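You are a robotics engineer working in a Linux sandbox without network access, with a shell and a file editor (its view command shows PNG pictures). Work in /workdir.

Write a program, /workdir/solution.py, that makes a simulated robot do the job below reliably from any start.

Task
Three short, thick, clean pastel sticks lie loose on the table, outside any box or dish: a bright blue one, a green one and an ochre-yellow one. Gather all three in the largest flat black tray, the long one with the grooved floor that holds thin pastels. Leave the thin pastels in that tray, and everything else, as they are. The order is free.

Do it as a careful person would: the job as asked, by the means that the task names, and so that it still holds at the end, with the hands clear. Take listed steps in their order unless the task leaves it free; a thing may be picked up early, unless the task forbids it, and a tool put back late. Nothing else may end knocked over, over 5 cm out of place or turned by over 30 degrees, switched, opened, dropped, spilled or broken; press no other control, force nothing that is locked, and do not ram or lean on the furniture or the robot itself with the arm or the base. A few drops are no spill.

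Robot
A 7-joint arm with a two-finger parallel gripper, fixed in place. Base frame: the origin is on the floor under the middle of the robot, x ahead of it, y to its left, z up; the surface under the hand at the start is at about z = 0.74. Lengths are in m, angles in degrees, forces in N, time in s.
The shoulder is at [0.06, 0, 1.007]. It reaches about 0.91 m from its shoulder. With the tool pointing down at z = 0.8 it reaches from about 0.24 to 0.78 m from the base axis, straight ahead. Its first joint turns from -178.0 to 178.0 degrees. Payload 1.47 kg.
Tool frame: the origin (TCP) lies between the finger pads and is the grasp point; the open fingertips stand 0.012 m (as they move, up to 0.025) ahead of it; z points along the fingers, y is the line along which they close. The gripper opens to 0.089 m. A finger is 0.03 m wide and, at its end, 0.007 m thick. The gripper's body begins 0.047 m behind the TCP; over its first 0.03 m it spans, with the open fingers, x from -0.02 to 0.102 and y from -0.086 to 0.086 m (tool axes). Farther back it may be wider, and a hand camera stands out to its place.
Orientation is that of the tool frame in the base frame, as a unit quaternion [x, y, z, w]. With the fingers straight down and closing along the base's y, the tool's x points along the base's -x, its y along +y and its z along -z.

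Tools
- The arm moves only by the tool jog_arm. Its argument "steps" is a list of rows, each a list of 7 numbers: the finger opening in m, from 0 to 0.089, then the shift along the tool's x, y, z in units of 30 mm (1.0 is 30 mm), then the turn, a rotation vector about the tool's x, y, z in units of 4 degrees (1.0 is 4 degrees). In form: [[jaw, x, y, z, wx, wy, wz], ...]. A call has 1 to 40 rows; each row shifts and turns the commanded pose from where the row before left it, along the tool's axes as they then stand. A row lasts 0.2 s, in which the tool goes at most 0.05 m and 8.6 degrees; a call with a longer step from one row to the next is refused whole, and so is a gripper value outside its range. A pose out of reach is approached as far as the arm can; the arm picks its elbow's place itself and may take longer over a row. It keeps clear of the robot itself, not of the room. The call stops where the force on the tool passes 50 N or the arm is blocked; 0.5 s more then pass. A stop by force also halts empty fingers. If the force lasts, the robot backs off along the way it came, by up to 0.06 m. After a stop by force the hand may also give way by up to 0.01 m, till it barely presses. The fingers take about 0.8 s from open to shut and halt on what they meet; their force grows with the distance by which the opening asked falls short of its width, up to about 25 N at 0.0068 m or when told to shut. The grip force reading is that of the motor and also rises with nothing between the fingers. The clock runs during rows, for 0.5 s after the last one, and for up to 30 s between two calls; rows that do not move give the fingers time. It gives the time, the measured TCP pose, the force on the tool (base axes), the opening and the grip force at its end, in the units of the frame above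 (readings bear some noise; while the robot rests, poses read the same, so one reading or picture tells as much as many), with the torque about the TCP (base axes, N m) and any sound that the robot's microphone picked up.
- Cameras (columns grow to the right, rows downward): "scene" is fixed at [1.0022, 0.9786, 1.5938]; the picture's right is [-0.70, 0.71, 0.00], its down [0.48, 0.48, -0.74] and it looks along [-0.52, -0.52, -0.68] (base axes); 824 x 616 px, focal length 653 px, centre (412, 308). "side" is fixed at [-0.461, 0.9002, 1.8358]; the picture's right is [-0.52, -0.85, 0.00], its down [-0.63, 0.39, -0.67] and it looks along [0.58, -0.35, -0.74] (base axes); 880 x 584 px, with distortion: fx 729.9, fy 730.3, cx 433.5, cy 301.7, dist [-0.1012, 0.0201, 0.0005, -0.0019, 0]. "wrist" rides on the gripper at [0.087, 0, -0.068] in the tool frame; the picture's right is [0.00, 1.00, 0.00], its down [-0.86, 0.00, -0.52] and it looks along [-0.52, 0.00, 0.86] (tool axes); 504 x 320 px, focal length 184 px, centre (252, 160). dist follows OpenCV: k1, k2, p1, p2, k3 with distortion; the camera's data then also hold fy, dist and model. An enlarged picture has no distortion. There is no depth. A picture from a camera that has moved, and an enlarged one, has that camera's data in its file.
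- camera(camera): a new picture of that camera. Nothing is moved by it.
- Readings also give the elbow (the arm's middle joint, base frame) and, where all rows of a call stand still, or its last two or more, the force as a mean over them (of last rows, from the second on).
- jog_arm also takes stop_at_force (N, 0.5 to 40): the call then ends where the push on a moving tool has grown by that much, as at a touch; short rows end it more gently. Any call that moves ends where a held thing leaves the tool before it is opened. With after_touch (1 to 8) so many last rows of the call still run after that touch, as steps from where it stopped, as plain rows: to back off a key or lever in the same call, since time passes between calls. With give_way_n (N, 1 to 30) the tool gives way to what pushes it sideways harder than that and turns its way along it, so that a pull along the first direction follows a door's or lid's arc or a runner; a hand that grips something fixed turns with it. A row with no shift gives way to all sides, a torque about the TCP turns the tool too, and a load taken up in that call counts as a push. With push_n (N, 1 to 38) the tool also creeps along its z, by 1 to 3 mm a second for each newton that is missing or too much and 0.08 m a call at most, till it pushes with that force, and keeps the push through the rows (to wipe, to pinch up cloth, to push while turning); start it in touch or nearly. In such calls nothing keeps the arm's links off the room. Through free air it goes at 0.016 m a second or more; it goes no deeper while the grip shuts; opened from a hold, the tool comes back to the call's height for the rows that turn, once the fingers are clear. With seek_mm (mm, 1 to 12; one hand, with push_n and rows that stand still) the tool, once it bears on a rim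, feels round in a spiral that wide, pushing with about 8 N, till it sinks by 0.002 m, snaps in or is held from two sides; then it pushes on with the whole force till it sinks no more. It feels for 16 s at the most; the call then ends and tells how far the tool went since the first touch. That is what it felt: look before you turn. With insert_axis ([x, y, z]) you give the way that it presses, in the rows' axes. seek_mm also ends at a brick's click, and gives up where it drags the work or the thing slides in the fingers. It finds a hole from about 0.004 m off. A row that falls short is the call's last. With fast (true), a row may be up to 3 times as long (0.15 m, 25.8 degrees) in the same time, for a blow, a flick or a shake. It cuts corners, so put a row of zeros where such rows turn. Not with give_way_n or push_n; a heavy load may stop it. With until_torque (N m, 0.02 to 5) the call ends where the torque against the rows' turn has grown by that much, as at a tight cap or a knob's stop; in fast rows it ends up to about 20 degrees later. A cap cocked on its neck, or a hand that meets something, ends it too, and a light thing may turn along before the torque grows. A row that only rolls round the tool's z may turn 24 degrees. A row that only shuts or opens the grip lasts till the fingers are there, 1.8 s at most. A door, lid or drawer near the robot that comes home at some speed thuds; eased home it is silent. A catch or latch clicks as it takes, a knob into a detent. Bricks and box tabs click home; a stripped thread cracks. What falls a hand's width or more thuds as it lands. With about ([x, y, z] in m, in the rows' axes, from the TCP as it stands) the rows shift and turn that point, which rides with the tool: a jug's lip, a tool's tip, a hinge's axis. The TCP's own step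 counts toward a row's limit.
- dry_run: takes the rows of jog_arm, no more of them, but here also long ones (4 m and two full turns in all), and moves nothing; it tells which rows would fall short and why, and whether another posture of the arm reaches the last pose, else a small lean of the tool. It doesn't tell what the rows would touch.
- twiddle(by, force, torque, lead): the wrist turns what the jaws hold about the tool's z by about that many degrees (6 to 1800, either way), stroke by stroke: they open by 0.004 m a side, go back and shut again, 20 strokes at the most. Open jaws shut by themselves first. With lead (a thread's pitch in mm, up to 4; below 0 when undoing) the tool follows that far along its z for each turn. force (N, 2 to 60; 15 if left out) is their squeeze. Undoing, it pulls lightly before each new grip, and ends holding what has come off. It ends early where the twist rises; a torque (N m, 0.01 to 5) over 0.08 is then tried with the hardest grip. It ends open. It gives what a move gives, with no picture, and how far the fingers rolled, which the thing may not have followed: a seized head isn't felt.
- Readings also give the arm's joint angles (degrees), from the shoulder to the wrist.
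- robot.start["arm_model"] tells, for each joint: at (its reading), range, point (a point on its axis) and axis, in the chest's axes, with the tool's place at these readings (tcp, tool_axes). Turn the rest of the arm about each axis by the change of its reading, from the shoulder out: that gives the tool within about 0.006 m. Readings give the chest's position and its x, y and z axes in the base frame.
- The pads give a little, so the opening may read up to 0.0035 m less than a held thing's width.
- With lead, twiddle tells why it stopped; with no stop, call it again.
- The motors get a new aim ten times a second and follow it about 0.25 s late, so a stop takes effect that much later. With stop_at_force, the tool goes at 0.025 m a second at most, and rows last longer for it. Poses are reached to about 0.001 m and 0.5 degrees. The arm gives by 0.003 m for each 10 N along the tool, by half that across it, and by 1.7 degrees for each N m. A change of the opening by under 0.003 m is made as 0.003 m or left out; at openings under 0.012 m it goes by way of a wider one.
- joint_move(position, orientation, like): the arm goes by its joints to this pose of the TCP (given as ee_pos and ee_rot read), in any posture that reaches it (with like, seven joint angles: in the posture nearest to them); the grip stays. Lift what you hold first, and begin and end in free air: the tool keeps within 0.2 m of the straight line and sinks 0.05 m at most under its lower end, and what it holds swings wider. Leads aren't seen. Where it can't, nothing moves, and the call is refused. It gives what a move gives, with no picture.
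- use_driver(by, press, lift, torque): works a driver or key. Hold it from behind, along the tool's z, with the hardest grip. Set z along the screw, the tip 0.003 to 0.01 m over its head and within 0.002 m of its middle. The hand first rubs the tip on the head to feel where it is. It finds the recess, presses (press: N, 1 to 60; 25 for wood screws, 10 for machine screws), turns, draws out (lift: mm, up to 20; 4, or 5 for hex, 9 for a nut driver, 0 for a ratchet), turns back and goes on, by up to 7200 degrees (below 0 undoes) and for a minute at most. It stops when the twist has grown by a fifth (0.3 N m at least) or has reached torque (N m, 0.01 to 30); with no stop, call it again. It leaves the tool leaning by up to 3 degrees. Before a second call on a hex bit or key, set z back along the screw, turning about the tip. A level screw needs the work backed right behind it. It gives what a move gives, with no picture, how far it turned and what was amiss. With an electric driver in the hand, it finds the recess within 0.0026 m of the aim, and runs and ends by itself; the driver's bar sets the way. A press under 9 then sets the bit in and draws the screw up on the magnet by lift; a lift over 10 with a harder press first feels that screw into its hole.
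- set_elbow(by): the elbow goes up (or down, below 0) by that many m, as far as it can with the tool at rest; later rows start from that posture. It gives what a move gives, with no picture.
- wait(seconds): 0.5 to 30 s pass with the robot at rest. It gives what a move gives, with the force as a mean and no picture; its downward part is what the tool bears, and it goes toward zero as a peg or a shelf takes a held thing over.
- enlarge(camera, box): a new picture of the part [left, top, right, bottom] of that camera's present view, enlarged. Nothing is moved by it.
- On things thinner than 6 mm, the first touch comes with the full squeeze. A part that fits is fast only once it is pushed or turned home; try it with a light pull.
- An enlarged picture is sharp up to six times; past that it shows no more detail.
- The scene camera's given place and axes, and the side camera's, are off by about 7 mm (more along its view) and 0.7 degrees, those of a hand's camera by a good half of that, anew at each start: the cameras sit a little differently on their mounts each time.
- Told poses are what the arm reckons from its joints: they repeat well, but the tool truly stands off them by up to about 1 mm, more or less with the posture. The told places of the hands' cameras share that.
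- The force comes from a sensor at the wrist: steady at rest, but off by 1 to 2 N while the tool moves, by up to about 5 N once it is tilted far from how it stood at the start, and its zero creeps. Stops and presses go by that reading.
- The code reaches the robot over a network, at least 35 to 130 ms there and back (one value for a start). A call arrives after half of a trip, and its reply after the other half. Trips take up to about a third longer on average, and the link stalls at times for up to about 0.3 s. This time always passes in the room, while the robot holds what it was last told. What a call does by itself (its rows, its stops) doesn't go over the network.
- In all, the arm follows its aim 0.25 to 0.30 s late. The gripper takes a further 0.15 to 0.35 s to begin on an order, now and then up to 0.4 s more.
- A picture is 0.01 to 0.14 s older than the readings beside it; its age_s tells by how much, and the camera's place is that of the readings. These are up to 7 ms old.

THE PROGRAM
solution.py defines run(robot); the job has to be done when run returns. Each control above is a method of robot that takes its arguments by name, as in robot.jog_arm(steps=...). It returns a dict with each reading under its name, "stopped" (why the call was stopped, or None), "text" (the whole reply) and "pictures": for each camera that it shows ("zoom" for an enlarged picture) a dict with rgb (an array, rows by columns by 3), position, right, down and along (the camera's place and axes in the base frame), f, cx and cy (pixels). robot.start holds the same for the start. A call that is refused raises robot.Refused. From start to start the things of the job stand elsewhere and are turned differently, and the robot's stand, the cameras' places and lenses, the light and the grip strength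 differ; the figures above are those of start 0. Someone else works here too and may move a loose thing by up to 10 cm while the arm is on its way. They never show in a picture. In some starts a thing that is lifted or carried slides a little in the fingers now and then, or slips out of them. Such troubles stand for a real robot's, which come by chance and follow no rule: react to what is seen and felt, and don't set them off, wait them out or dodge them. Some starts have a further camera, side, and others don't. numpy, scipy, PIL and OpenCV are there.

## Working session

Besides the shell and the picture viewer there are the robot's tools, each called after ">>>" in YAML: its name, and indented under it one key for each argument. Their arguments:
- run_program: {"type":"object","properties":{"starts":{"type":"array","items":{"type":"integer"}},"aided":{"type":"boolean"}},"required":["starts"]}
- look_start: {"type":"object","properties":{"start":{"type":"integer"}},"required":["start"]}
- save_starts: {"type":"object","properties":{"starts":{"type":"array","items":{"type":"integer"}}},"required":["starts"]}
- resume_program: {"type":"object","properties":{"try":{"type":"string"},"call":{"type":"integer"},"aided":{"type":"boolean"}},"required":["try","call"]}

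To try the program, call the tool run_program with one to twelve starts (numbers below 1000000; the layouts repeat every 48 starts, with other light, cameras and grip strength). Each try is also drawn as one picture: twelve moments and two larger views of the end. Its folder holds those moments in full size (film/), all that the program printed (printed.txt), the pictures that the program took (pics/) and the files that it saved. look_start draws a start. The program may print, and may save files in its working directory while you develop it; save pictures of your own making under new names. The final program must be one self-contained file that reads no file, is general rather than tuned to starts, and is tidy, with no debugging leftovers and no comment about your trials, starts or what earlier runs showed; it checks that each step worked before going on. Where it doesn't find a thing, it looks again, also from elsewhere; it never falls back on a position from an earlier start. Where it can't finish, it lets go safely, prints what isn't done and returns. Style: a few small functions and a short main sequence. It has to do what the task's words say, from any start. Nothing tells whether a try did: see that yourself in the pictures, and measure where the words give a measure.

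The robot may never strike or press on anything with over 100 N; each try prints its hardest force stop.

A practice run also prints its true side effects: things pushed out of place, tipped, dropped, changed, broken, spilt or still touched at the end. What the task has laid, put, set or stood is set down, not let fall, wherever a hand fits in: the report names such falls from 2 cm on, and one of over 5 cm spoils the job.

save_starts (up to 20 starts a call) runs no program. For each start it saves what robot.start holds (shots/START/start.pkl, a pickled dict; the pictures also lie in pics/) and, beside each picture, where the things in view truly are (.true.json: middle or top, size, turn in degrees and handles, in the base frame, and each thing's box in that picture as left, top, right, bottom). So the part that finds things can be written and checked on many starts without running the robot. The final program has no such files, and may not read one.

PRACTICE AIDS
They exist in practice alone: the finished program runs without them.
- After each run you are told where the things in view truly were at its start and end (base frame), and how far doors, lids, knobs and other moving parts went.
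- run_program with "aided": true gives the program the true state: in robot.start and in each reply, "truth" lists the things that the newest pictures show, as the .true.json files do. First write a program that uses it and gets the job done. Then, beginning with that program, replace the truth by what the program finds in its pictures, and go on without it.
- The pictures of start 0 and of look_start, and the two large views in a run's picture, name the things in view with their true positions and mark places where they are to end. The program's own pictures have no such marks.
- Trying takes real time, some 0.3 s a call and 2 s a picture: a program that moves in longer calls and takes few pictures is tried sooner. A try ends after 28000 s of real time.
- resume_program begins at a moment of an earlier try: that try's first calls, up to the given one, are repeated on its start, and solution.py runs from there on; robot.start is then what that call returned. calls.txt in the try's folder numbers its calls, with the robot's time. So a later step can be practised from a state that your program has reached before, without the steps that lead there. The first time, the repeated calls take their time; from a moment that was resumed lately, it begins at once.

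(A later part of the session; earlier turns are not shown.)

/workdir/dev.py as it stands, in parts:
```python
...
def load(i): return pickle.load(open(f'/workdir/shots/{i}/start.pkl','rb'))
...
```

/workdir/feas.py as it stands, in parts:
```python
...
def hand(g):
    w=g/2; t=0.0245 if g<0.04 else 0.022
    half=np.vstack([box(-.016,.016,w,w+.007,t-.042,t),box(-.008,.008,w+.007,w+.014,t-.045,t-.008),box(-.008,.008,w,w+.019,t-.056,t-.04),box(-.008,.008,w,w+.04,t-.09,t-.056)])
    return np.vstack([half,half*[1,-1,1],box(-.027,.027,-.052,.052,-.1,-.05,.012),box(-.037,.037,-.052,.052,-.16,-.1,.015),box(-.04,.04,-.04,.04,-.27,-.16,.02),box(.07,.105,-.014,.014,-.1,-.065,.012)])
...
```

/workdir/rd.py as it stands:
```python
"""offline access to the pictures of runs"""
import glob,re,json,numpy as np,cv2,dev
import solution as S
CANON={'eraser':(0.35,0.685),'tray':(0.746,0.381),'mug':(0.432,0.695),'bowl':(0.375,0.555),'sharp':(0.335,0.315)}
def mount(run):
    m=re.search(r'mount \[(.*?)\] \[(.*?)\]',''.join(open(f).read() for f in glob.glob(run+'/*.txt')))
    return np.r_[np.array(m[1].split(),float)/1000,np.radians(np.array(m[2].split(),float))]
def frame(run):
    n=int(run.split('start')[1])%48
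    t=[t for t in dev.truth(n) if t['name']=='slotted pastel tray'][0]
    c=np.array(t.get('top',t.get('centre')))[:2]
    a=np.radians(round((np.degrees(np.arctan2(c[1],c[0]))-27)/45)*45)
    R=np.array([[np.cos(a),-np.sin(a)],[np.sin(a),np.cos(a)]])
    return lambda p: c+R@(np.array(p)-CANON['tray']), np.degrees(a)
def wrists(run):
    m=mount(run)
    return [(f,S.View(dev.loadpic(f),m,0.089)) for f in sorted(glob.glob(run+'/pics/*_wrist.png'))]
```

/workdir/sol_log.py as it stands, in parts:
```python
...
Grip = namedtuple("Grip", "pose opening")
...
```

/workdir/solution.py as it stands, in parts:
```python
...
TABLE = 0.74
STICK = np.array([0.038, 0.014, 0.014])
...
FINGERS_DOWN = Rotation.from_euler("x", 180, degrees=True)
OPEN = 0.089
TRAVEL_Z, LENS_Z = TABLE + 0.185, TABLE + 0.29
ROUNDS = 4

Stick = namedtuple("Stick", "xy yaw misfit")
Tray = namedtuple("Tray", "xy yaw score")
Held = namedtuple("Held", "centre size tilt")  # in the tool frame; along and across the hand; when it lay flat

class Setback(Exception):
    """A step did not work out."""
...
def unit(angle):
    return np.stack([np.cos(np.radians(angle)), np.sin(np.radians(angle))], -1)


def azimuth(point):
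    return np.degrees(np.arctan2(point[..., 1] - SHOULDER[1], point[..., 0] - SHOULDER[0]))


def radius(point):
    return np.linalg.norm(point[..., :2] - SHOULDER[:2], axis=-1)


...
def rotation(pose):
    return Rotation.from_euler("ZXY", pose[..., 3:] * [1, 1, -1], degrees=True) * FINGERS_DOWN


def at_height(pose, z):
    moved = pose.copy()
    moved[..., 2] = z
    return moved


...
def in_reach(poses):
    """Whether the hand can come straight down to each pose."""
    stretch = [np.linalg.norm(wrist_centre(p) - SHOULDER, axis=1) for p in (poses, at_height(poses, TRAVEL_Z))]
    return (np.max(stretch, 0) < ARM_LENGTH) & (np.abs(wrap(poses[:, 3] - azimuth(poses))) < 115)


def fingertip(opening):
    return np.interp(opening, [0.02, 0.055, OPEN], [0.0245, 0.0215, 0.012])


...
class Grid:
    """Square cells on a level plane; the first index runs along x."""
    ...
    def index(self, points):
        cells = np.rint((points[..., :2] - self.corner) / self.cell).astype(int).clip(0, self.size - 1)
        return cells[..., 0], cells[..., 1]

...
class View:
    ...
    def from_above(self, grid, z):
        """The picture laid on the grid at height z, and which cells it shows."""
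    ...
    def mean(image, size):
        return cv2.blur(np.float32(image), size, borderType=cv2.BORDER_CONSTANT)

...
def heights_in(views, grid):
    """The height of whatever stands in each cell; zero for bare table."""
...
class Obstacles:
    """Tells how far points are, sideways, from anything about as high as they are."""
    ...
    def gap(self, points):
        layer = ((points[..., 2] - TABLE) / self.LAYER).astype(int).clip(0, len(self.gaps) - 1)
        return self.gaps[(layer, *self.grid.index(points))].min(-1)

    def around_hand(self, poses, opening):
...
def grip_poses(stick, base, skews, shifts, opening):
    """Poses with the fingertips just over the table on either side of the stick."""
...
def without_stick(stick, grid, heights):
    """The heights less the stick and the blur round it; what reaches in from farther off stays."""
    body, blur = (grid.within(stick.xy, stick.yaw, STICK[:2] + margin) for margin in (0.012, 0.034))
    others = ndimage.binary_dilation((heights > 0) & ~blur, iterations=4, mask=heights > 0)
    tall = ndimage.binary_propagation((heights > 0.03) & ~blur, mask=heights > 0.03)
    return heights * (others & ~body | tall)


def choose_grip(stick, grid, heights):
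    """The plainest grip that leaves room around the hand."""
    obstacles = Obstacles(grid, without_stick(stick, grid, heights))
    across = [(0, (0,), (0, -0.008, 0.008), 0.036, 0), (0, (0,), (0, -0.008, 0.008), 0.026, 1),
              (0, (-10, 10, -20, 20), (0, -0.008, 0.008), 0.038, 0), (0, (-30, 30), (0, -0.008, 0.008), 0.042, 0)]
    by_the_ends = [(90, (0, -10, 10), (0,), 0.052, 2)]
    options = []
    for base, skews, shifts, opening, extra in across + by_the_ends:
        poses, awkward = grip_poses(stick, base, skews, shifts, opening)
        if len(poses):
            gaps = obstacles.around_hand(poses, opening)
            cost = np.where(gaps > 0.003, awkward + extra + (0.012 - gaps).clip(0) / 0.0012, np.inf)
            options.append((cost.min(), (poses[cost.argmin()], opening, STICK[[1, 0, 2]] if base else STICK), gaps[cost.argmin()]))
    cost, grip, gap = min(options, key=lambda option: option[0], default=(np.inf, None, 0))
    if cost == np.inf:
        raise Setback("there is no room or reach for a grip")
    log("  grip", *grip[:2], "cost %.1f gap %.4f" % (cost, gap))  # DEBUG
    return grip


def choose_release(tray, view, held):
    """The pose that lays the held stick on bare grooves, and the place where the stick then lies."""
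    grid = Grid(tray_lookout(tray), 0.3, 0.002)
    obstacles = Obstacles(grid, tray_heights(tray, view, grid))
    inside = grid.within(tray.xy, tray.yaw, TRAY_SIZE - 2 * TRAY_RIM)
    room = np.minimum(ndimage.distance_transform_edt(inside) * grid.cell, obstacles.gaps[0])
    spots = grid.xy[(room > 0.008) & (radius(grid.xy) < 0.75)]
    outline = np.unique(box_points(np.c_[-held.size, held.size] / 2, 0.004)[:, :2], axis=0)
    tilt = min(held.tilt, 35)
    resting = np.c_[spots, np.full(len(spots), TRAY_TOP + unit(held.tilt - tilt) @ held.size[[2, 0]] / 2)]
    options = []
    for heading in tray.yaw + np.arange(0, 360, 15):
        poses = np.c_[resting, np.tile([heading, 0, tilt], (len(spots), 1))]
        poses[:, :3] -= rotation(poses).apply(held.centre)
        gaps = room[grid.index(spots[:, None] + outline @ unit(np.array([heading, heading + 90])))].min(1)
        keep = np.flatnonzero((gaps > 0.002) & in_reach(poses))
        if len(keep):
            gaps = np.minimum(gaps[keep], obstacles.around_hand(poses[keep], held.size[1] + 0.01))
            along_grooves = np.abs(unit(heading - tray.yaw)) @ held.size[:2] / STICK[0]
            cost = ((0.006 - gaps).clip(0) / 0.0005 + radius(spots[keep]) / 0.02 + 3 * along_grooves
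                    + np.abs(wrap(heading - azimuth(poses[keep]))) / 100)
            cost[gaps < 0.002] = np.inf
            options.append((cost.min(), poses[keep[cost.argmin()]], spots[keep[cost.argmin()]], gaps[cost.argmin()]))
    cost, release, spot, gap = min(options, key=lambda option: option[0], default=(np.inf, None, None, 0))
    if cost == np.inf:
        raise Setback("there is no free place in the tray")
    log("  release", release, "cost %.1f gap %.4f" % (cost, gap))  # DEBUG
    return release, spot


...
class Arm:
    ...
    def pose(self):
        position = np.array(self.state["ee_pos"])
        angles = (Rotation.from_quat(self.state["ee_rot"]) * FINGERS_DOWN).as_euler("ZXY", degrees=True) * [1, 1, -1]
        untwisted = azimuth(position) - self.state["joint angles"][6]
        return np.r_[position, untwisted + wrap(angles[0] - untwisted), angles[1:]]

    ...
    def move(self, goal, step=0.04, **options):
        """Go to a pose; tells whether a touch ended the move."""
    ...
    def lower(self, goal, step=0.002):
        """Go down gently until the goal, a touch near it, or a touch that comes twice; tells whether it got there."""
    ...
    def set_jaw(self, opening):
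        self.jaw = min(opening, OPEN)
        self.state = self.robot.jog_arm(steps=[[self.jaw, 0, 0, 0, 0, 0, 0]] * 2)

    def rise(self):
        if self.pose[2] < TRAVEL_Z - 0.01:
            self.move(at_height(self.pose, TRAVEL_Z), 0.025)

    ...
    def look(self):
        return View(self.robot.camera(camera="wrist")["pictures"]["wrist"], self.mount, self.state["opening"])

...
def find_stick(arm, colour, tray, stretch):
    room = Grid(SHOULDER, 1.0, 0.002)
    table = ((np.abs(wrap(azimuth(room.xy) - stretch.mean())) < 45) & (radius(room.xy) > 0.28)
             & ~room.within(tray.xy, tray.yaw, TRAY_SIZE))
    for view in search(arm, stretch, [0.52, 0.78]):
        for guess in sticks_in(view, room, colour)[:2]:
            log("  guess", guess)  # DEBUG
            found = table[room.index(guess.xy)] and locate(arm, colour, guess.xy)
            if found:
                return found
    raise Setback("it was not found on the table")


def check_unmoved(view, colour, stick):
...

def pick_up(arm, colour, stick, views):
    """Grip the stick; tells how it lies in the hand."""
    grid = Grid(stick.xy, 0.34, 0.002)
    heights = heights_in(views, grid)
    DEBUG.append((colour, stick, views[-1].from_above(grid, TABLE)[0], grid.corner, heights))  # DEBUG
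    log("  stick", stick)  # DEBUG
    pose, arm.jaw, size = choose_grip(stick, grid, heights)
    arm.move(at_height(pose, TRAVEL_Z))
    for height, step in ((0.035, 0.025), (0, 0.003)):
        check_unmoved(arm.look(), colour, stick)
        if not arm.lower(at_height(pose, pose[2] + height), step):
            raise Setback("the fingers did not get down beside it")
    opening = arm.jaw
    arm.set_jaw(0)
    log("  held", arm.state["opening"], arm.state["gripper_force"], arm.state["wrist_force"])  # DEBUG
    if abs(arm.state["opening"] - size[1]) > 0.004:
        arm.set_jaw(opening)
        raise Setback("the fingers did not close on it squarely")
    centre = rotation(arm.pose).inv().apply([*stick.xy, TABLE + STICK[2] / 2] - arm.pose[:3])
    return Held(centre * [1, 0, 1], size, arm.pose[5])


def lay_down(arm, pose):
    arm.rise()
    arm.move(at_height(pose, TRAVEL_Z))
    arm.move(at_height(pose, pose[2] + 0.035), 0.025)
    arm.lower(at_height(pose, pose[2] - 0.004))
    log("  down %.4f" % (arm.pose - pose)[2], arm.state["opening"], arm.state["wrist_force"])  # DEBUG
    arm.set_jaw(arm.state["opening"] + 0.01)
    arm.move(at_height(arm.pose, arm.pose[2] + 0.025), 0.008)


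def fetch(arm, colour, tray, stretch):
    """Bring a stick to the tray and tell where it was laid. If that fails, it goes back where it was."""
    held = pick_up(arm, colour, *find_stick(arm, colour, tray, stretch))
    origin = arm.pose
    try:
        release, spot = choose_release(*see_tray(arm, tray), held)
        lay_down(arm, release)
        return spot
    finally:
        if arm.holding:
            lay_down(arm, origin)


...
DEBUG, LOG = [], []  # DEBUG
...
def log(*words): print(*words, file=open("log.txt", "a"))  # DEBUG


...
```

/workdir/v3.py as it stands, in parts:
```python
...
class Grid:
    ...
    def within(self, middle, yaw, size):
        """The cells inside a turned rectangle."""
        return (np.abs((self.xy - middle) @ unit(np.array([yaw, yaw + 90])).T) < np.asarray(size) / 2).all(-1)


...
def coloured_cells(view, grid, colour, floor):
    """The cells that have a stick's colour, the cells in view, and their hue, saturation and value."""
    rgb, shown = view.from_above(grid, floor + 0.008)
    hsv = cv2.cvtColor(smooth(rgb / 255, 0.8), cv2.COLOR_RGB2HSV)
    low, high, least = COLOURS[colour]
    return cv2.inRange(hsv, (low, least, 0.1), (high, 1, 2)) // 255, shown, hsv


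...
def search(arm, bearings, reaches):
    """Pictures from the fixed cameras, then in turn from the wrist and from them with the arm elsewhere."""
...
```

View /workdir/view/a.png

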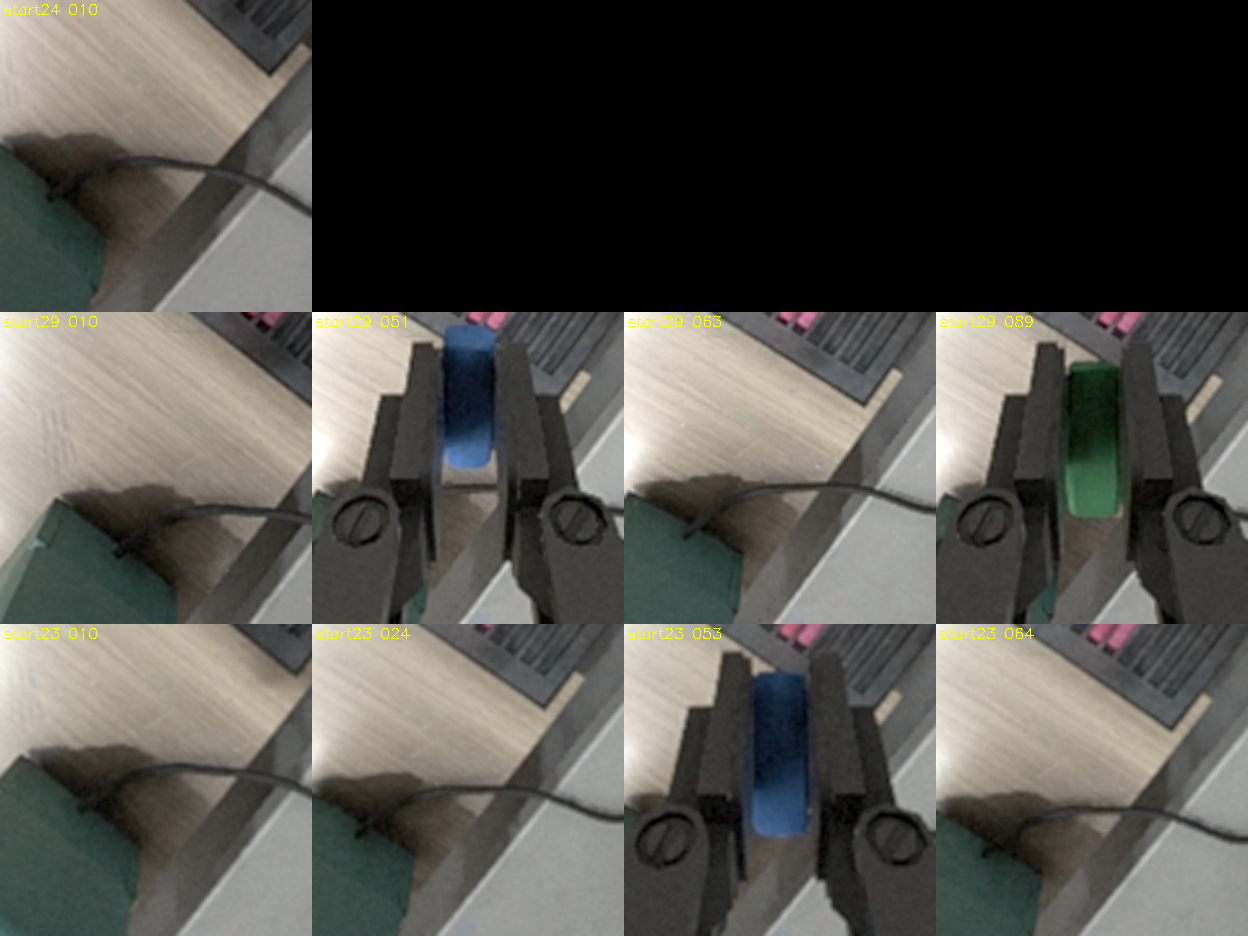

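```bash
cd /workdir && cp solution.py v4.py && python - <<'EOF'
s=open('solution.py').read()
def rep(a,b,n=1):
    global s
    assert s.count(a)==n,(a,s.count(a))
    s=s.replace(a,b)
rep('''Held = namedtuple(''','''Grip = namedtuple("Grip", "cost pose opening size")
Held = namedtuple(''')
i=s.index('def choose_grip('); j=s.index('def choose_release(')
s=s[:i]+'''def crowding(gaps):
    """The cost of passing this near to something."""
    return np.where(gaps > 0.003, (0.012 - gaps).clip(0) / 0.0012, np.inf)


def choose_grip(stick, obstacles):
    """The plainest grip that leaves room around the hand; where there is none, its cost is infinite."""
    shifts = (0, -0.008, 0.008)
    across = [(0, (0,), shifts, 0.036, 0), (0, (0,), shifts, 0.026, 1),
              (0, (-10, 10, -20, 20), shifts, 0.038, 0), (0, (-30, 30), shifts, 0.042, 0)]
    by_the_ends = [(90, (0, -10, 10), (0,), 0.052, 2)]
    grips = [Grip(np.inf, None, OPEN, STICK)]
    for base, skews, shifts, opening, extra in across + by_the_ends:
        poses, awkward = grip_poses(stick, base, skews, shifts, opening)
        if len(poses):
            cost = awkward + extra + crowding(obstacles.around_hand(poses, opening))
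            grips.append(Grip(cost.min(), poses[cost.argmin()], opening, STICK[[1, 0, 2]] if base else STICK))
    return min(grips, key=lambda grip: grip.cost)


def pressing_poses(stick):
    """Poses with the lowest part of the shut fingertips on top of the stick."""
    choices = itertools.product((0, -0.012, 0.012), range(-30, 31, 5), range(10, 61, 5), range(-90, 91, 15))
    shift, swing, pitch, roll = np.array(list(choices)).T
    turn = Rotation.from_euler("ZYZ", np.c_[azimuth(stick.xy) + swing, -pitch, roll], degrees=True)
    corners = np.array(list(itertools.product((-0.015, 0.015), (-0.007, 0.007), [fingertip(0)])))
    tips = corners @ (turn * FINGERS_DOWN).as_matrix().transpose(0, 2, 1)
    lowest = tips[..., 2].min(1)
    touching = tips[..., 2:] < lowest[:, None, None] + 0.002
    xy = stick.xy + shift[:, None] * unit(stick.yaw) - (tips[..., :2] * touching).sum(1) / touching.sum(1)
    poses = np.c_[xy, TABLE + STICK[2] - lowest, turn.as_euler("ZXY", degrees=True) * [1, 1, -1]]
    awkward = np.abs(shift) / 0.006 + np.abs(swing) / 30 + pitch / 20 + np.abs(roll) / 60
    usable = in_reach(poses)
    return poses[usable], awkward[usable]


def choose_slide(stick, obstacles):
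    """Two poses between which a fingertip draws the stick to where it is easier to grip."""
    poses, awkward = pressing_poses(stick)
    if len(poses) == 0:
        raise Setback("it is out of reach")
    likely = np.argsort(awkward + crowding(obstacles.around_hand(poses, 0)))[:100]
    poses, awkward, options = poses[likely], awkward[likely], []
    body = grid_points = None
    for way in SLIDE * unit(np.arange(0, 360, 30)):
        path = [poses + np.r_[part * way, 0, 0, 0, 0] for part in (0, 0.25, 0.5, 0.75, 1)]
        gaps = np.min([obstacles.around_hand(step, 0) for step in path], 0)
        cost = np.where(in_reach(path[-1]), awkward + crowding(gaps), np.inf)
        if cost.min() < np.inf:
            ease = min(choose_grip(stick._replace(xy=stick.xy + way), obstacles).cost, 40)
            log("    way", way, cost.min(), ease)  # DEBUG
            total = cost.min() + ease + radius(stick.xy + way) / 0.01
            options.append((total, path[0][cost.argmin()], path[-1][cost.argmin()]))
    if not options:
        raise Setback("there is no room for the hand")
    return min(options, key=lambda option: option[0])[1:]


'''+s[j:]
rep('''    body = grid_points = None
''','')
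rep('ROUNDS = 4\n','SLIDE = 0.04\nROUNDS = 4\n')
open('solution.py','w').write(s)
EOF
cat > t22.py <<'EOF'
import pickle,numpy as np,cv2,sys,time
import solution as S
S.log=print
for run in ('runs/009_start4','runs/008_start35'):
  for name,obj,rgb,corner,H in [d for d in pickle.load(open(run+'/debug.pkl','rb')) if d[0]=='blue'][:2]:
    st=S.Stick(*obj); g=S.Grid(st.xy,0.34,0.002); ob=S.Obstacles(g,S.without_stick(st,g,H))
    t=time.time(); print(S.choose_grip(st,ob).cost,time.time()-t)
    print(S.choose_slide(st,ob),time.time()-t)
EOF
python t22.py
```

```text
inf 0.046773433685302734
    way [-0.   -0.04] 6.666666666666666 4.368358920699098
    way [ 0.02  -0.035] 6.666666666666666 5.734448106243855
(array([ 0.58 ,  0.692,  0.777,  9.84 , 52.302, 20.286]), array([ 0.58 ,  0.652,  0.777,  9.84 , 52.302, 20.286])) 1.3403489589691162
inf 0.045441389083862305
    way [-0.   -0.04] 6.666666666666666 4.370770324422238
    way [ 0.02  -0.035] 6.666666666666666 5.3570144963800725
(array([ 0.58 ,  0.692,  0.777,  9.845, 52.302, 20.286]), array([ 0.58 ,  0.652,  0.777,  9.845, 52.302, 20.286])) 1.3641810417175293
inf 0.056354522705078125
    way [0.04 0.  ] 3.75 6.504430696170028
    way [0.035 0.02 ] 4.0 17.298409438518092
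    way [0.02  0.035] 4.416666666666666 40
    way [0.   0.04] 5.583333333333334 40
    way [-0.02  -0.035] 4.5 17.632319460712978
    way [-0.   -0.04] 2.916666666666667 7.418132533975971
    way [ 0.02  -0.035] 2.75 11.311481149861487
    way [ 0.035 -0.02 ] 2.75 5.214067965217379
(array([  0.522,   0.676,   0.781, -11.245,  28.879,   8.499]), array([  0.522,   0.636,   0.781, -11.245,  28.879,   8.499])) 2.43180775642395
inf 0.06904006004333496
    way [0.04 0.  ] 3.166666666666667 6.506834244375588
    way [0.035 0.02 ] 3.8333333333333335 15.753240615768176
    way [0.02  0.035] 4.416666666666666 40
    way [0.   0.04] 4.333333333333334 40
    way [-0.02  -0.035] 4.083333333333334 15.306564091952445
    way [-0.   -0.04] 2.916666666666667 7.126947367006546
    way [ 0.02  -0.035] 2.75 9.592635218152711
    way [ 0.035 -0.02 ] 2.75 5.2164573803387775
(array([  0.522,   0.676,   0.781, -11.239,  28.879,   8.499]), array([  0.522,   0.636,   0.781, -11.239,  28.879,   8.499])) 2.2362887859344482
```

```bash
cd /workdir && python - <<'EOF'
s=open('solution.py').read()
def rep(a,b,n=1):
    global s
    assert s.count(a)==n,(a,s.count(a))
    s=s.replace(a,b)
rep('''            total = cost.min() + ease + radius(stick.xy + way) / 0.01
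''','''            rubbing = (0.012 - obstacles.gap(spine + [*way, 0])).clip(0) / 0.001
            total = cost.min() + ease + rubbing + radius(stick.xy + way) / 0.01
''')
rep('''    poses, awkward, options = poses[likely], awkward[likely], []
''','''    poses, awkward, options = poses[likely], awkward[likely], []
    spine = np.c_[stick.xy + np.linspace(-0.015, 0.015, 7)[:, None] * unit(stick.yaw), np.full(7, TABLE)]
''')
i=s.index('def pick_up('); j=s.index('def lay_down(')
s=s[:i]+'''def approach(arm, colour, stick, pose):
    """Come down to a little over a pose, making sure on the way that the stick is still there."""
    arm.move(at_height(pose, TRAVEL_Z))
    check_unmoved(arm.look(), colour, stick)
    if not arm.lower(at_height(pose, pose[2] + 0.035), 0.025):
        raise Setback("the hand did not get down to it")
    check_unmoved(arm.look(), colour, stick)


def slide_clear(arm, colour, stick, obstacles):
    """Draw the stick a little way over the table under a fingertip."""
    start, end = choose_slide(stick, obstacles)
    log("  slide", start, end)  # DEBUG
    arm.set_jaw(0)
    approach(arm, colour, stick, start)
    arm.lower(at_height(start, start[2] - 0.006))
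    top = arm.pose[2]
    log("  top %.4f" % (top - start[2]), arm.state["wrist_force"], arm.state["joint angles"])  # DEBUG
    if abs(top - start[2]) > 0.005:
        raise Setback("the fingertip did not meet its top")
    arm.move(at_height(arm.pose, top - 0.0015))
    log("  pressed", arm.pose, arm.state["wrist_force"])  # DEBUG
    arm.move(at_height(end, top - 0.0015), 0.004, stop_at_force=12)
    log("  drawn", arm.pose, arm.state["wrist_force"])  # DEBUG
    arm.rise()


def plan_grip(arm, colour, tray, stretch):
    """Find the stick and a grip on it; where there is no room for one, slide the stick clear first."""
    for _ in range(3):
        stick, views = find_stick(arm, colour, tray, stretch)
        grid = Grid(stick.xy, 0.34, 0.002)
        heights = heights_in(views, grid)
        DEBUG.append((colour, stick, views[-1].from_above(grid, TABLE)[0], grid.corner, heights))  # DEBUG
        obstacles = Obstacles(grid, without_stick(stick, grid, heights))
        grip = choose_grip(stick, obstacles)
        log("  stick", stick, grip)  # DEBUG
        if grip.cost < np.inf:
            return stick, grip
        slide_clear(arm, colour, stick, obstacles)
    raise Setback("there is no room for a grip")


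def pick_up(arm, colour, stick, grip):
    """Grip the stick; tells how it lies in the hand."""
    arm.jaw = grip.opening
    approach(arm, colour, stick, grip.pose)
    if not arm.lower(grip.pose, 0.003):
        raise Setback("the fingers did not get down beside it")
    arm.set_jaw(0)
    log("  held", arm.state["opening"], arm.state["gripper_force"], arm.state["wrist_force"])  # DEBUG
    if abs(arm.state["opening"] - grip.size[1]) > 0.004:
        arm.set_jaw(grip.opening)
        raise Setback("the fingers did not close on it squarely")
    centre = rotation(arm.pose).inv().apply([*stick.xy, TABLE + STICK[2] / 2] - arm.pose[:3])
    return Held(centre * [1, 0, 1], grip.size, arm.pose[5])


'''+s[j:]
rep('pick_up(arm, colour, *find_stick(arm, colour, tray, stretch))','pick_up(arm, colour, *plan_grip(arm, colour, tray, stretch))')
rep('stretch.mean())) < 45)','stretch.mean())) < 55)')
open('solution.py','w').write(s)
EOF
python t22.py | grep -v way
```

```text
inf 0.03513646125793457
(array([ 0.58 ,  0.692,  0.777,  9.84 , 52.302, 20.286]), array([ 0.58 ,  0.652,  0.777,  9.84 , 52.302, 20.286])) 1.2748901844024658
inf 0.05755972862243652
(array([ 0.58 ,  0.692,  0.777,  9.845, 52.302, 20.286]), array([ 0.58 ,  0.652,  0.777,  9.845, 52.302, 20.286])) 1.7519562244415283
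inf 0.08735275268554688
(array([  0.521,   0.675,   0.781, -16.245,  28.879,   8.499]), array([  0.556,   0.655,   0.781, -16.245,  28.879,   8.499])) 2.267099142074585
inf 0.07723665237426758
(array([  0.521,   0.675,   0.781, -16.239,  28.879,   8.499]), array([  0.556,   0.655,   0.781, -16.239,  28.879,   8.499])) 2.2952072620391846
```

>>> run_program:
  starts: [4,35]

```text
start 4: the program ran to its end; ended at 255 s after 132 calls; force stops 0; side effects: none; picture: runs/010_start4/film.png
truly, at the start (base frame, m): soft half stick middle [0.569, 0.72, 0.747], turned 104.0 degrees; slotted pastel tray top [0.796, 0.381, 0.752], turned -90.0 degrees; soft half stick middle [0.091, 0.528, 0.747], turned 99.0 degrees; soft half stick middle [0.139, 0.502, 0.747], turned 79.0 degrees; sanding paddle middle [0.242, 0.54, 0.743], turned -87.0 degrees; bristle brush middle [0.3, 0.51, 0.746], turned -87.0 degrees
truly, at the end (base frame, m): soft half stick middle [0.601, 0.366, 0.759], turned 90.0 degrees; slotted pastel tray top [0.796, 0.381, 0.752], turned -90.0 degrees; soft half stick middle [0.643, 0.369, 0.759], turned 90.0 degrees; soft half stick middle [0.703, 0.298, 0.759], turned 0.0 degrees; hard pastel middle [0.615, 0.337, 0.751], turned 0.0 degrees; hard pastel middle [0.614, 0.326, 0.751], turned 0.0 degrees; hard pastel middle [0.653, 0.314, 0.751], turned 0.0 degrees; hard pastel middle [0.654, 0.418, 0.756], turned 178.0 degrees; hard pastel middle [0.687, 0.386, 0.758], turned -88.0 degrees; hard pastel middle [0.657, 0.429, 0.757], turned 177.0 degrees; hard pastel middle [0.636, 0.439, 0.751], turned 0.0 degrees; hard pastel middle [0.637, 0.45, 0.751], turned 0.0 degrees; hard pastel middle [0.637, 0.462, 0.751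], turned 0.0 degrees; hard pastel middle [0.744, 0.336, 0.751], turned 0.0 degrees; hard pastel middle [0.759, 0.359, 0.751], turned 0.0 degrees; hard pastel middle [0.756, 0.313, 0.751], turned 0.0 degrees
All three sticks are in the tray.

start 35: the program ran to its end; ended at 260 s after 132 calls; force stops 0; side effects: none; picture: runs/010_start35/film.png
truly, at the start (base frame, m): soft half stick middle [0.511, 0.685, 0.747], turned 153.0 degrees; slotted pastel tray top [0.746, 0.381, 0.752], turned -91.0 degrees; soft half stick middle [0.021, 0.656, 0.747], turned 131.0 degrees; soft half stick middle [0.04, 0.59, 0.747], turned -6.0 degrees; sanding paddle middle [0.192, 0.54, 0.743], turned -87.0 degrees; bristle brush middle [0.25, 0.51, 0.746], turned -87.0 degrees; electric pencil sharpener middle [0.335, 0.315, 0.801], turned -90.0 degrees; shavings tray middle [0.322, 0.315, 0.765], turned -90.0 degrees; water bowl middle [0.375, 0.555, 0.771], turned -90.0 degrees
truly, at the end (base frame, m): soft half stick middle [0.604, 0.365, 0.759], turned 86.0 degrees; slotted pastel tray top [0.746, 0.381, 0.752], turned -91.0 degrees; soft half stick middle [0.556, 0.369, 0.759], turned 89.0 degrees; soft half stick middle [0.651, 0.297, 0.759], turned 164.0 degrees; hard pastel middle [0.565, 0.337, 0.751], turned -1.0 degrees; hard pastel middle [0.564, 0.326, 0.751], turned -1.0 degrees; hard pastel middle [0.603, 0.314, 0.751], turned -1.0 degrees; hard pastel middle [0.637, 0.386, 0.758], turned -88.0 degrees; hard pastel middle [0.604, 0.418, 0.756], turned 178.0 degrees; hard pastel middle [0.607, 0.429, 0.757], turned 177.0 degrees; hard pastel middle [0.586, 0.439, 0.751], turned -1.0 degrees; hard pastel middle [0.587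, 0.45, 0.751], turned -1.0 degrees; hard pastel middle [0.587, 0.462, 0.751], turned -1.0 degrees; hard pastel middle [0.694, 0.336, 0.751], turned -1.0 degrees; hard pastel middle [0.709, 0.359, 0.751], turned -1.0 degrees; hard pastel middle [0.706, 0.313, 0.751], turned -1.0 degrees
All three sticks are in the tray.
```

```bash
cd /workdir && sed -n 5,45p runs/010_start4/log.txt | cut -c1-200; echo; sed -n 5,50p runs/010_start35/log.txt | grep -v way | cut -c1-200
```

```text
blue 30.1
  guess Stick(xy=array([0.545, 0.711]), yaw=97.07726135831716, misfit=0.4249985)
  seen [ 23   9 105   2] [ 23   9 105   2] [ 22   9 105   2] [ 22   9 104   2] [ 23   9 106   2]
  stick Stick(xy=array([0.568, 0.72 ]), yaw=104.99175542736704, misfit=0) Grip(cost=inf, pose=None, opening=0.089, size=array([0.038, 0.014, 0.014]))
    way [-0.   -0.04] 6.666666666666666 4.372364873008711
    way [ 0.02  -0.035] 6.666666666666666 5.3585993283999
  slide [ 0.58   0.692  0.777  9.832 52.302 20.286] [ 0.58   0.652  0.777  9.832 52.302 20.286]
  cover 0.98 529
  cover 0.99 473
  top -0.0027 [-0.7, -1.7, 2.5] [49.4, 85.6, 9.9, 31.6, 47.9, 18.4, 5.6]
  pressed [ 0.58   0.693  0.774  9.908 52.301 20.537] [-1.0, -2.3, 3.9]
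  drawn [ 0.579  0.653  0.774 10.333 52.683 20.443] [0.4, 0.6, 5.1]
  short [ 0.579  0.653  0.925 10.333 52.683 20.443] [ 0.579  0.652  0.919  9.878 52.026 19.825] [45.4, 54.8, 8.0, 63.2, 54.4, 20.2, 1.9]
  guess Stick(xy=array([0.543, 0.673]), yaw=104.8669809570241, misfit=0.4552678)
  seen [ 23   9 108   2] [ 24   9 108   3] [ 23   9 107   4] [ 23   9 106   3] [ 24   9 109   3]
  stick Stick(xy=array([0.566, 0.683]), yaw=108.13663727752264, misfit=0) Grip(cost=8.508050942528065, pose=array([ 0.57 ,  0.669,  0.771, 88.137,  8.   , 60.   ]), opening=0.038, size=array([0.038, 0
  cover 0.97 475
  cover 0.94 536
  held 0.0144 27.8 [-0.2, -1.8, 1.4]
  tray Tray(xy=array([0.794, 0.382]), yaw=0, score=0.1425112634897232)
  release [ 0.6    0.368  0.796 90.     0.    35.   ] cost 34.3 gap 0.0060
  stopped: stopped in row 20 [ 0.6    0.368  0.796 90.232 -0.073 34.896] [0.8, -0.5, 0.6] 0.014
  down -0.0002 0.014 [0.8, -0.5, 0.6]
  tray Tray(xy=array([0.794, 0.383]), yaw=0, score=0.14850160479545593)
  in tray blue [array([-0., -2.])] [0.27]
green 137.3
  guess Stick(xy=array([0.053, 0.514]), yaw=90.19757133831318, misfit=0.79468757)
  seen [37 13 99  4] [37 14 99  2] [38 14 99  2] [37 14 99  3] [ 38  14 100   2]
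  stick Stick(xy=array([0.091, 0.528]), yaw=99.42162326263649, misfit=0) Grip(cost=0.1270713350095315, pose=array([ 0.09 ,  0.53 ,  0.769, 99.422,  0.   , 15.   ]), opening=0.036, size=array([0.038, 0
  cover 0.94 529
  cover 0.95 529
  held 0.014 27.8 [0.2, -0.2, 0.3]
  tray Tray(xy=array([0.794, 0.382]), yaw=0, score=0.13999934494495392)
  release [ 0.642  0.369  0.781 90.     0.    14.905] cost 36.1 gap 0.0064
  stopped: stopped in row 20 [ 0.642  0.37   0.781 89.7    0.203 14.953] [0.2, 0.3, 0.1] 0.014
  down 0.0001 0.014 [0.2, 0.3, 0.1]
  tray Tray(xy=array([0.794, 0.382]), yaw=0, score=0.1463106870651245)
  in tray blue [array([ 0., -2.])] [0.26]
  in tray green [array([1., 0.])] [0.33]
ochre 197.6
  guess Stick(xy=array([0.103, 0.489]), yaw=67.06889954577005, misfit=0.47944596)

blue 30.1
  guess Stick(xy=array([0.508, 0.688]), yaw=155.28813220082307, misfit=0.4192147)
  seen [  2  -3 153   5] [  4  -4 154   5] [  4  -4 155   5] [  3  -3 153   5] [  3  -4 153   5]
  stick Stick(xy=array([0.511, 0.685]), yaw=153.35623899403407, misfit=0) Grip(cost=inf, pose=None, opening=0.089, size=array([0.038, 0.014, 0.014]))
  slide [  0.52    0.675   0.781 -16.206  28.879   8.499] [  0.54    0.64    0.781 -16.206  28.879   8.499]
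  cover 0.91 527
  cover 0.93 405
  stopped: stopped in row 21 [  0.52    0.676   0.779 -16.064  28.923   8.881] [0.2, -0.2, -0.1] 0.0
  top -0.0012 [0.2, -0.2, -0.1] [62.7, 71.0, -14.4, 49.2, 21.1, 31.4, 64.7]
  pressed [  0.52    0.675   0.779 -16.059  29.033   8.866] [1.3, -0.4, 1.4]
  drawn [  0.539   0.642   0.779 -16.16   28.992   8.489] [-0.5, 1.5, 3.8]
  guess Stick(xy=array([0.525, 0.658]), yaw=154.19770432028753, misfit=0.21481253)
  seen [  3  -3 154   2] [  3  -3 154   3] [  4  -3 154   3] [  3  -3 154   2] [  3  -3 154   2]
  stick Stick(xy=array([0.528, 0.655]), yaw=153.96734437422262, misfit=0) Grip(cost=6.258967788378376, pose=array([  0.531,   0.651,   0.774, 433.967,   8.   ,  40.   ]), opening=0.052, size=array([0.
  cover 0.94 529
  cover 0.92 529
  held 0.0405 27.8 [0.4, -0.2, -0.4]
  tray Tray(xy=array([0.744, 0.381]), yaw=-1, score=0.1548205018043518)
  release [ 0.602  0.365  0.786 -1.     0.    35.   ] cost 34.1 gap 0.0060
  stopped: stopped in row 18 [ 0.602  0.365  0.789 -1.23  -0.097 34.552] [0.8, -0.1, 0.5] 0.0389
  stopped: stopped in row 3: [ 0.602  0.365  0.789 -1.23  -0.097 34.552] [0.6, -0.2, 0.7] 0.0389
  down 0.0031 0.0389 [0.6, -0.2, 0.7]
  tray Tray(xy=array([0.744, 0.383]), yaw=0, score=0.15436352789402008)
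  in tray blue [array([ 2., -0.])] [0.96]
green 138.6
  guess Stick(xy=array([0.012, 0.662]), yaw=137.47005225747068, misfit=0.4402644)
  seen [  8  -7 132   7] [  9  -6 132   5] [  9  -5 131   4] [  8  -5 131   5] [  9  -7 132   5]
  stick Stick(xy=array([0.02 , 0.656]), yaw=131.5914202603277, misfit=0) Grip(cost=0.3806021566759614, pose=array([  0.019,   0.657,   0.769, 131.591,   0.   ,  15.   ]), opening=0.036, size=array([0.
  cover 0.94 533
  cover 0.97 533
  held 0.014 27.5 [-0.1, 0.2, 1.0]
  tray Tray(xy=array([0.744, 0.381]), yaw=-1, score=0.14181166887283325)
  release [ 0.556  0.371  0.782 89.     0.    15.122] cost 32.5 gap 0.0060
  stopped: stopped in row 19 [ 0.556  0.372  0.782 89.357  0.083 14.792] [0.2, 0.0, 0.6] 0.014
  down 0.0007 0.014 [0.2, 0.0, 0.6]
  tray Tray(xy=array([0.744, 0.383]), yaw=0, score=0.14647045731544495)
  in tray blue [array([ 1., -0.])] [0.9]
  in tray green [array([-2., -0.])] [0.28]
```

View /workdir/runs/010_start4/film.png

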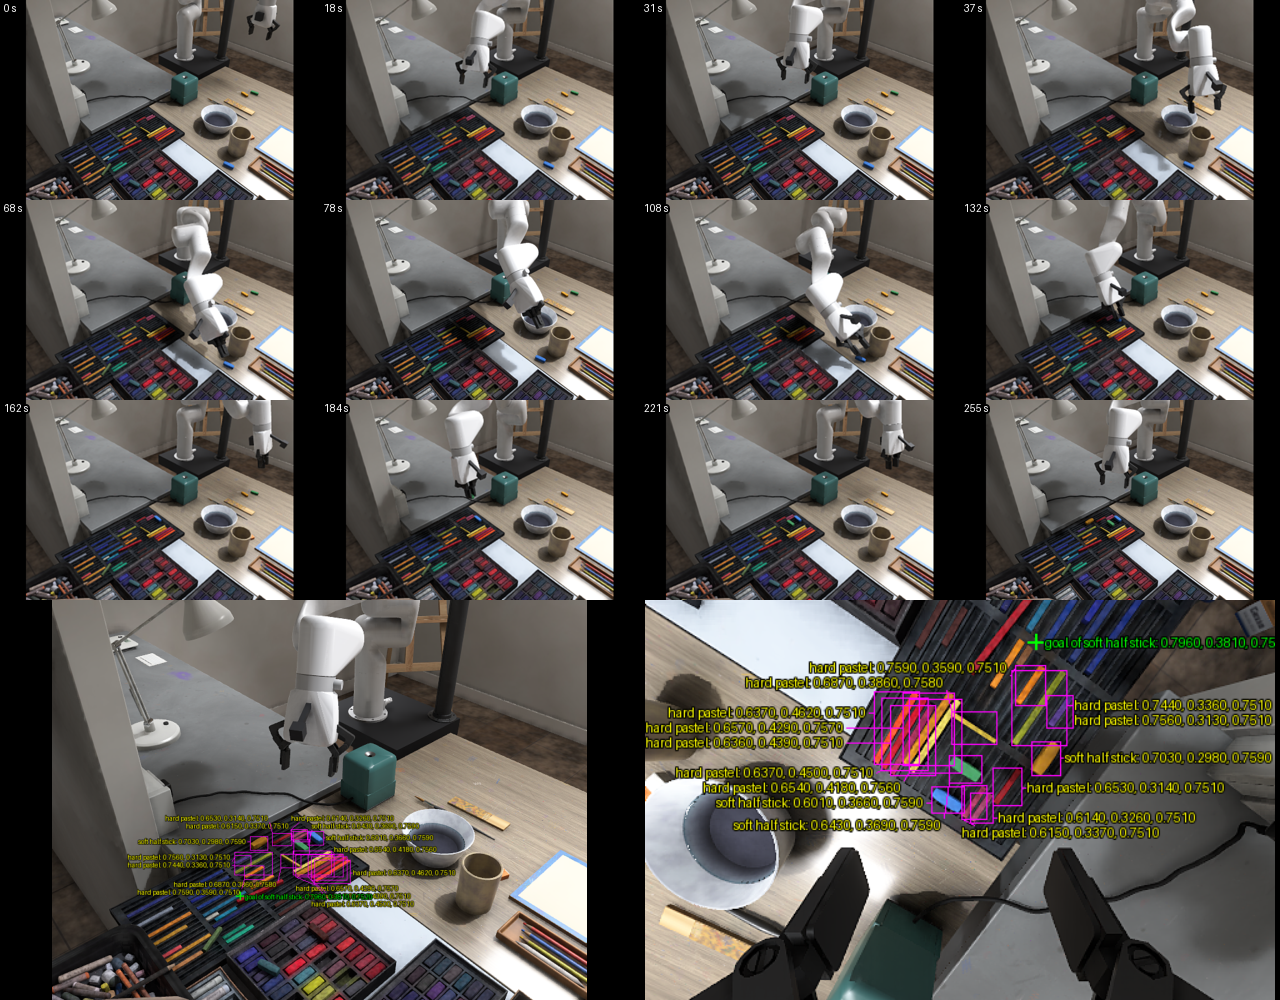

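```bash
cd /workdir && grep -h "in tray" runs/00[6-9]*/log.txt runs/010*/log.txt | awk '{print $NF}' | tr -d '[]' | sort -n | awk '{a[NR]=$1} END{print NR; for(i=1;i<=20;i++) printf "%s ", a[int(NR*i/20)]; print ""}'; grep -H "in tray" runs/00[89]*/log.txt runs/010*/log.txt | grep -E "\[0\.[789][0-9]*\]$|\[\]" | cut -c1-100; cat t20.py
```

```text
284
    0.16 0.22 0.26 0.31 0.36 0.41 0.49 0.54 0.6 0.66 0.71 0.78 0.82 0.9 0.95 1.0 
runs/008_start14/log.txt:  in tray green [array([ 0., -0.])] [0.8]
runs/008_start14/log.txt:  in tray green [array([-0., -0.])] [0.79]
runs/008_start14/log.txt:  in tray ochre [array([-1., -2.])] [0.9]
runs/008_start35/log.txt:  in tray ochre [array([-1., -1.])] [0.87]
runs/008_start35/log.txt:  in tray ochre [array([-1., -1.])] [0.8]
runs/008_start35/log.txt:  in tray ochre [array([-1., -1.])] [0.84]
runs/008_start35/log.txt:  in tray ochre [array([-1., -1.])] [0.83]
runs/008_start64/log.txt:  in tray green [array([1., 0.])] [0.76]
runs/009_start21/log.txt:  in tray green [array([-0.,  1.])] [0.75]
runs/009_start21/log.txt:  in tray green [array([0., 1.])] [0.78]
runs/009_start23/log.txt:  in tray green [array([ 1., -0.])] [0.74]
runs/009_start23/log.txt:  in tray green [array([ 1., -0.])] [0.76]
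runs/009_start24/log.txt:  in tray green [array([-1., -1.])] [0.7]
runs/009_start24/log.txt:  in tray ochre [array([ 2., -1.])] [0.76]
runs/009_start29/log.txt:  in tray green [array([-1., -1.])] [0.71]
runs/010_start35/log.txt:  in tray blue [array([ 2., -0.])] [0.96]
runs/010_start35/log.txt:  in tray blue [array([ 1., -0.])] [0.9]
runs/010_start35/log.txt:  in tray blue [array([ 2., -0.])] [0.96]
import rd,dev,glob,numpy as np,cv2,sys, solution as S
np.set_printoptions(precision=2,suppress=True,linewidth=200)
for run in sorted(glob.glob('runs/'+sys.argv[1]+'*')):
    F,a=rd.frame(run); tc=F(rd.CANON['tray']); tray=S.Tray(tc,a,0); W=rd.wrists(run)
    for k in (9,-1):
        f,v=W[k]; g=S.Grid(tc,0.25,0.001); line=run[5:]+f' {k:2d}'
        for c in S.COLOURS:
            for s in S.sticks_in(v,g,c,S.TRAY_TOP):
                d=(s.xy-tc)@S.unit(np.array([a,a+90])).T
                if (np.abs(d)<S.TRAY_SIZE/2).all(): line+=f' | {c} {d+rd.CANON["tray"]} {s.misfit:.2f}'
        print(line)
```

```bash
cd /workdir && cat > t26.py <<'EOF'
import rd,dev,glob,re,numpy as np,cv2,sys, solution as S
from scipy import ndimage
np.set_printoptions(precision=2,suppress=True,linewidth=200)
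pos=[];neg=[]
def area(v,spot,c):
    g=S.Grid(spot,0.06,0.001)
    col,con,shown,_=S.coloured_cells(v,g,c,S.TRAY_TOP)
    thick=ndimage.binary_opening(col,np.ones((7,7)))
    thick=cv2.morphologyEx(np.uint8(col),cv2.MORPH_OPEN,cv2.getStructuringElement(cv2.MORPH_ELLIPSE,(9,9)))
    return int(thick[np.linalg.norm(g.xy-spot,axis=2)<0.022].sum())
for run in sorted(glob.glob('runs/00[89]*')+glob.glob('runs/010*')):
    W=rd.wrists(run); log=open(run+'/log.txt').read()
    F,a=rd.frame(run); tc=F(rd.CANON['tray']); g=S.Grid(tc,0.25,0.001)
    cur=None; line=run[5:]
    for l in log.splitlines():
        if l.split()[0] in S.COLOURS: cur=l.split()[0]
        if l.startswith('  release'):
            p=np.array(re.search(r'\[(.*?)\]',l)[1].split(),float)
            spot=(p[:3]+S.rotation(p).apply([-0.005,0,0.02]))[:2]
            A,B=area(W[-1][1],spot,cur),area(W[9][1],spot,cur); pos.append(A); neg.append(B)
print(sorted(pos)); print(sorted(neg))
EOF
python t26.py
```

```text
[559, 573, 578, 580, 592, 596, 603, 621, 639, 639, 643, 644, 652, 652, 655, 656, 662, 664, 665, 668, 668, 680, 680, 681, 685, 687, 688, 688, 698, 701, 708, 711, 713, 713, 720, 731, 733, 734, 735, 740, 741, 742, 746, 746, 748, 748, 749, 750, 756, 757, 761, 766, 779, 786, 790, 797, 798, 870]
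[0, 0, 0, 0, 0, 0, 0, 0, 0, 0, 0, 0, 0, 0, 0, 0, 0, 0, 0, 0, 0, 0, 0, 0, 0, 0, 0, 0, 0, 0, 0, 0, 0, 0, 0, 0, 0, 0, 0, 0, 0, 0, 0, 0, 0, 0, 0, 0, 0, 0, 0, 0, 0, 0, 0, 0, 10, 93]
```

```bash
cd /workdir && cat > t26.py <<'EOF'
import rd,dev,glob,re,numpy as np,cv2,sys, solution as S
from scipy import ndimage
np.set_printoptions(precision=2,suppress=True,linewidth=200)
def thick(v,g,c,d):
    col=S.coloured_cells(v,g,c,S.TRAY_TOP)[0]
    return cv2.morphologyEx(np.uint8(col),cv2.MORPH_OPEN,cv2.getStructuringElement(cv2.MORPH_ELLIPSE,(d,d)))>0
res={7:([],[]),9:([],[])}
for run in sorted(glob.glob('runs/00[89]*')+glob.glob('runs/010*')):
    W=rd.wrists(run); log=open(run+'/log.txt').read()
    F,a=rd.frame(run); tc=F(rd.CANON['tray']); g=S.Grid(tc,0.25,0.001); inside=g.within(tc,a,S.TRAY_SIZE-2*S.TRAY_RIM)
    first=W[9][1]
    same=[v for f,v in W[10:] if np.linalg.norm(v.position-first.position)<0.015 and v.axes[2]@first.axes[2]>0.998]
    out=run[5:]
    for d in (7,9):
      for c in S.COLOURS:
        old=ndimage.binary_dilation(thick(first,g,c,d),iterations=3); A=[]
        for v in same[1::2] if len(same)==6 else []:
            lab,n=ndimage.label(thick(v,g,c,d)&~old&inside)
            A.append(int(np.bincount(lab.ravel())[1:].max(initial=0)))
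        k=list(S.COLOURS).index(c)
        res[d][0].extend(A[k:]); res[d][1].extend(A[:k])
for d in res: print(d,sorted(res[d][0])[:10],len(res[d][0]),sorted(res[d][1])[-10:],len(res[d][1]))
EOF
python t26.py
```

```text
7 [657, 658, 694, 696, 698, 701, 706, 706, 706, 710] 42 [0, 0, 0, 0, 0, 0, 0, 0, 0, 13] 21
9 [651, 658, 693, 694, 695, 700, 702, 703, 705, 706] 42 [0, 3, 56, 61, 70, 74, 75, 84, 86, 131] 21
```

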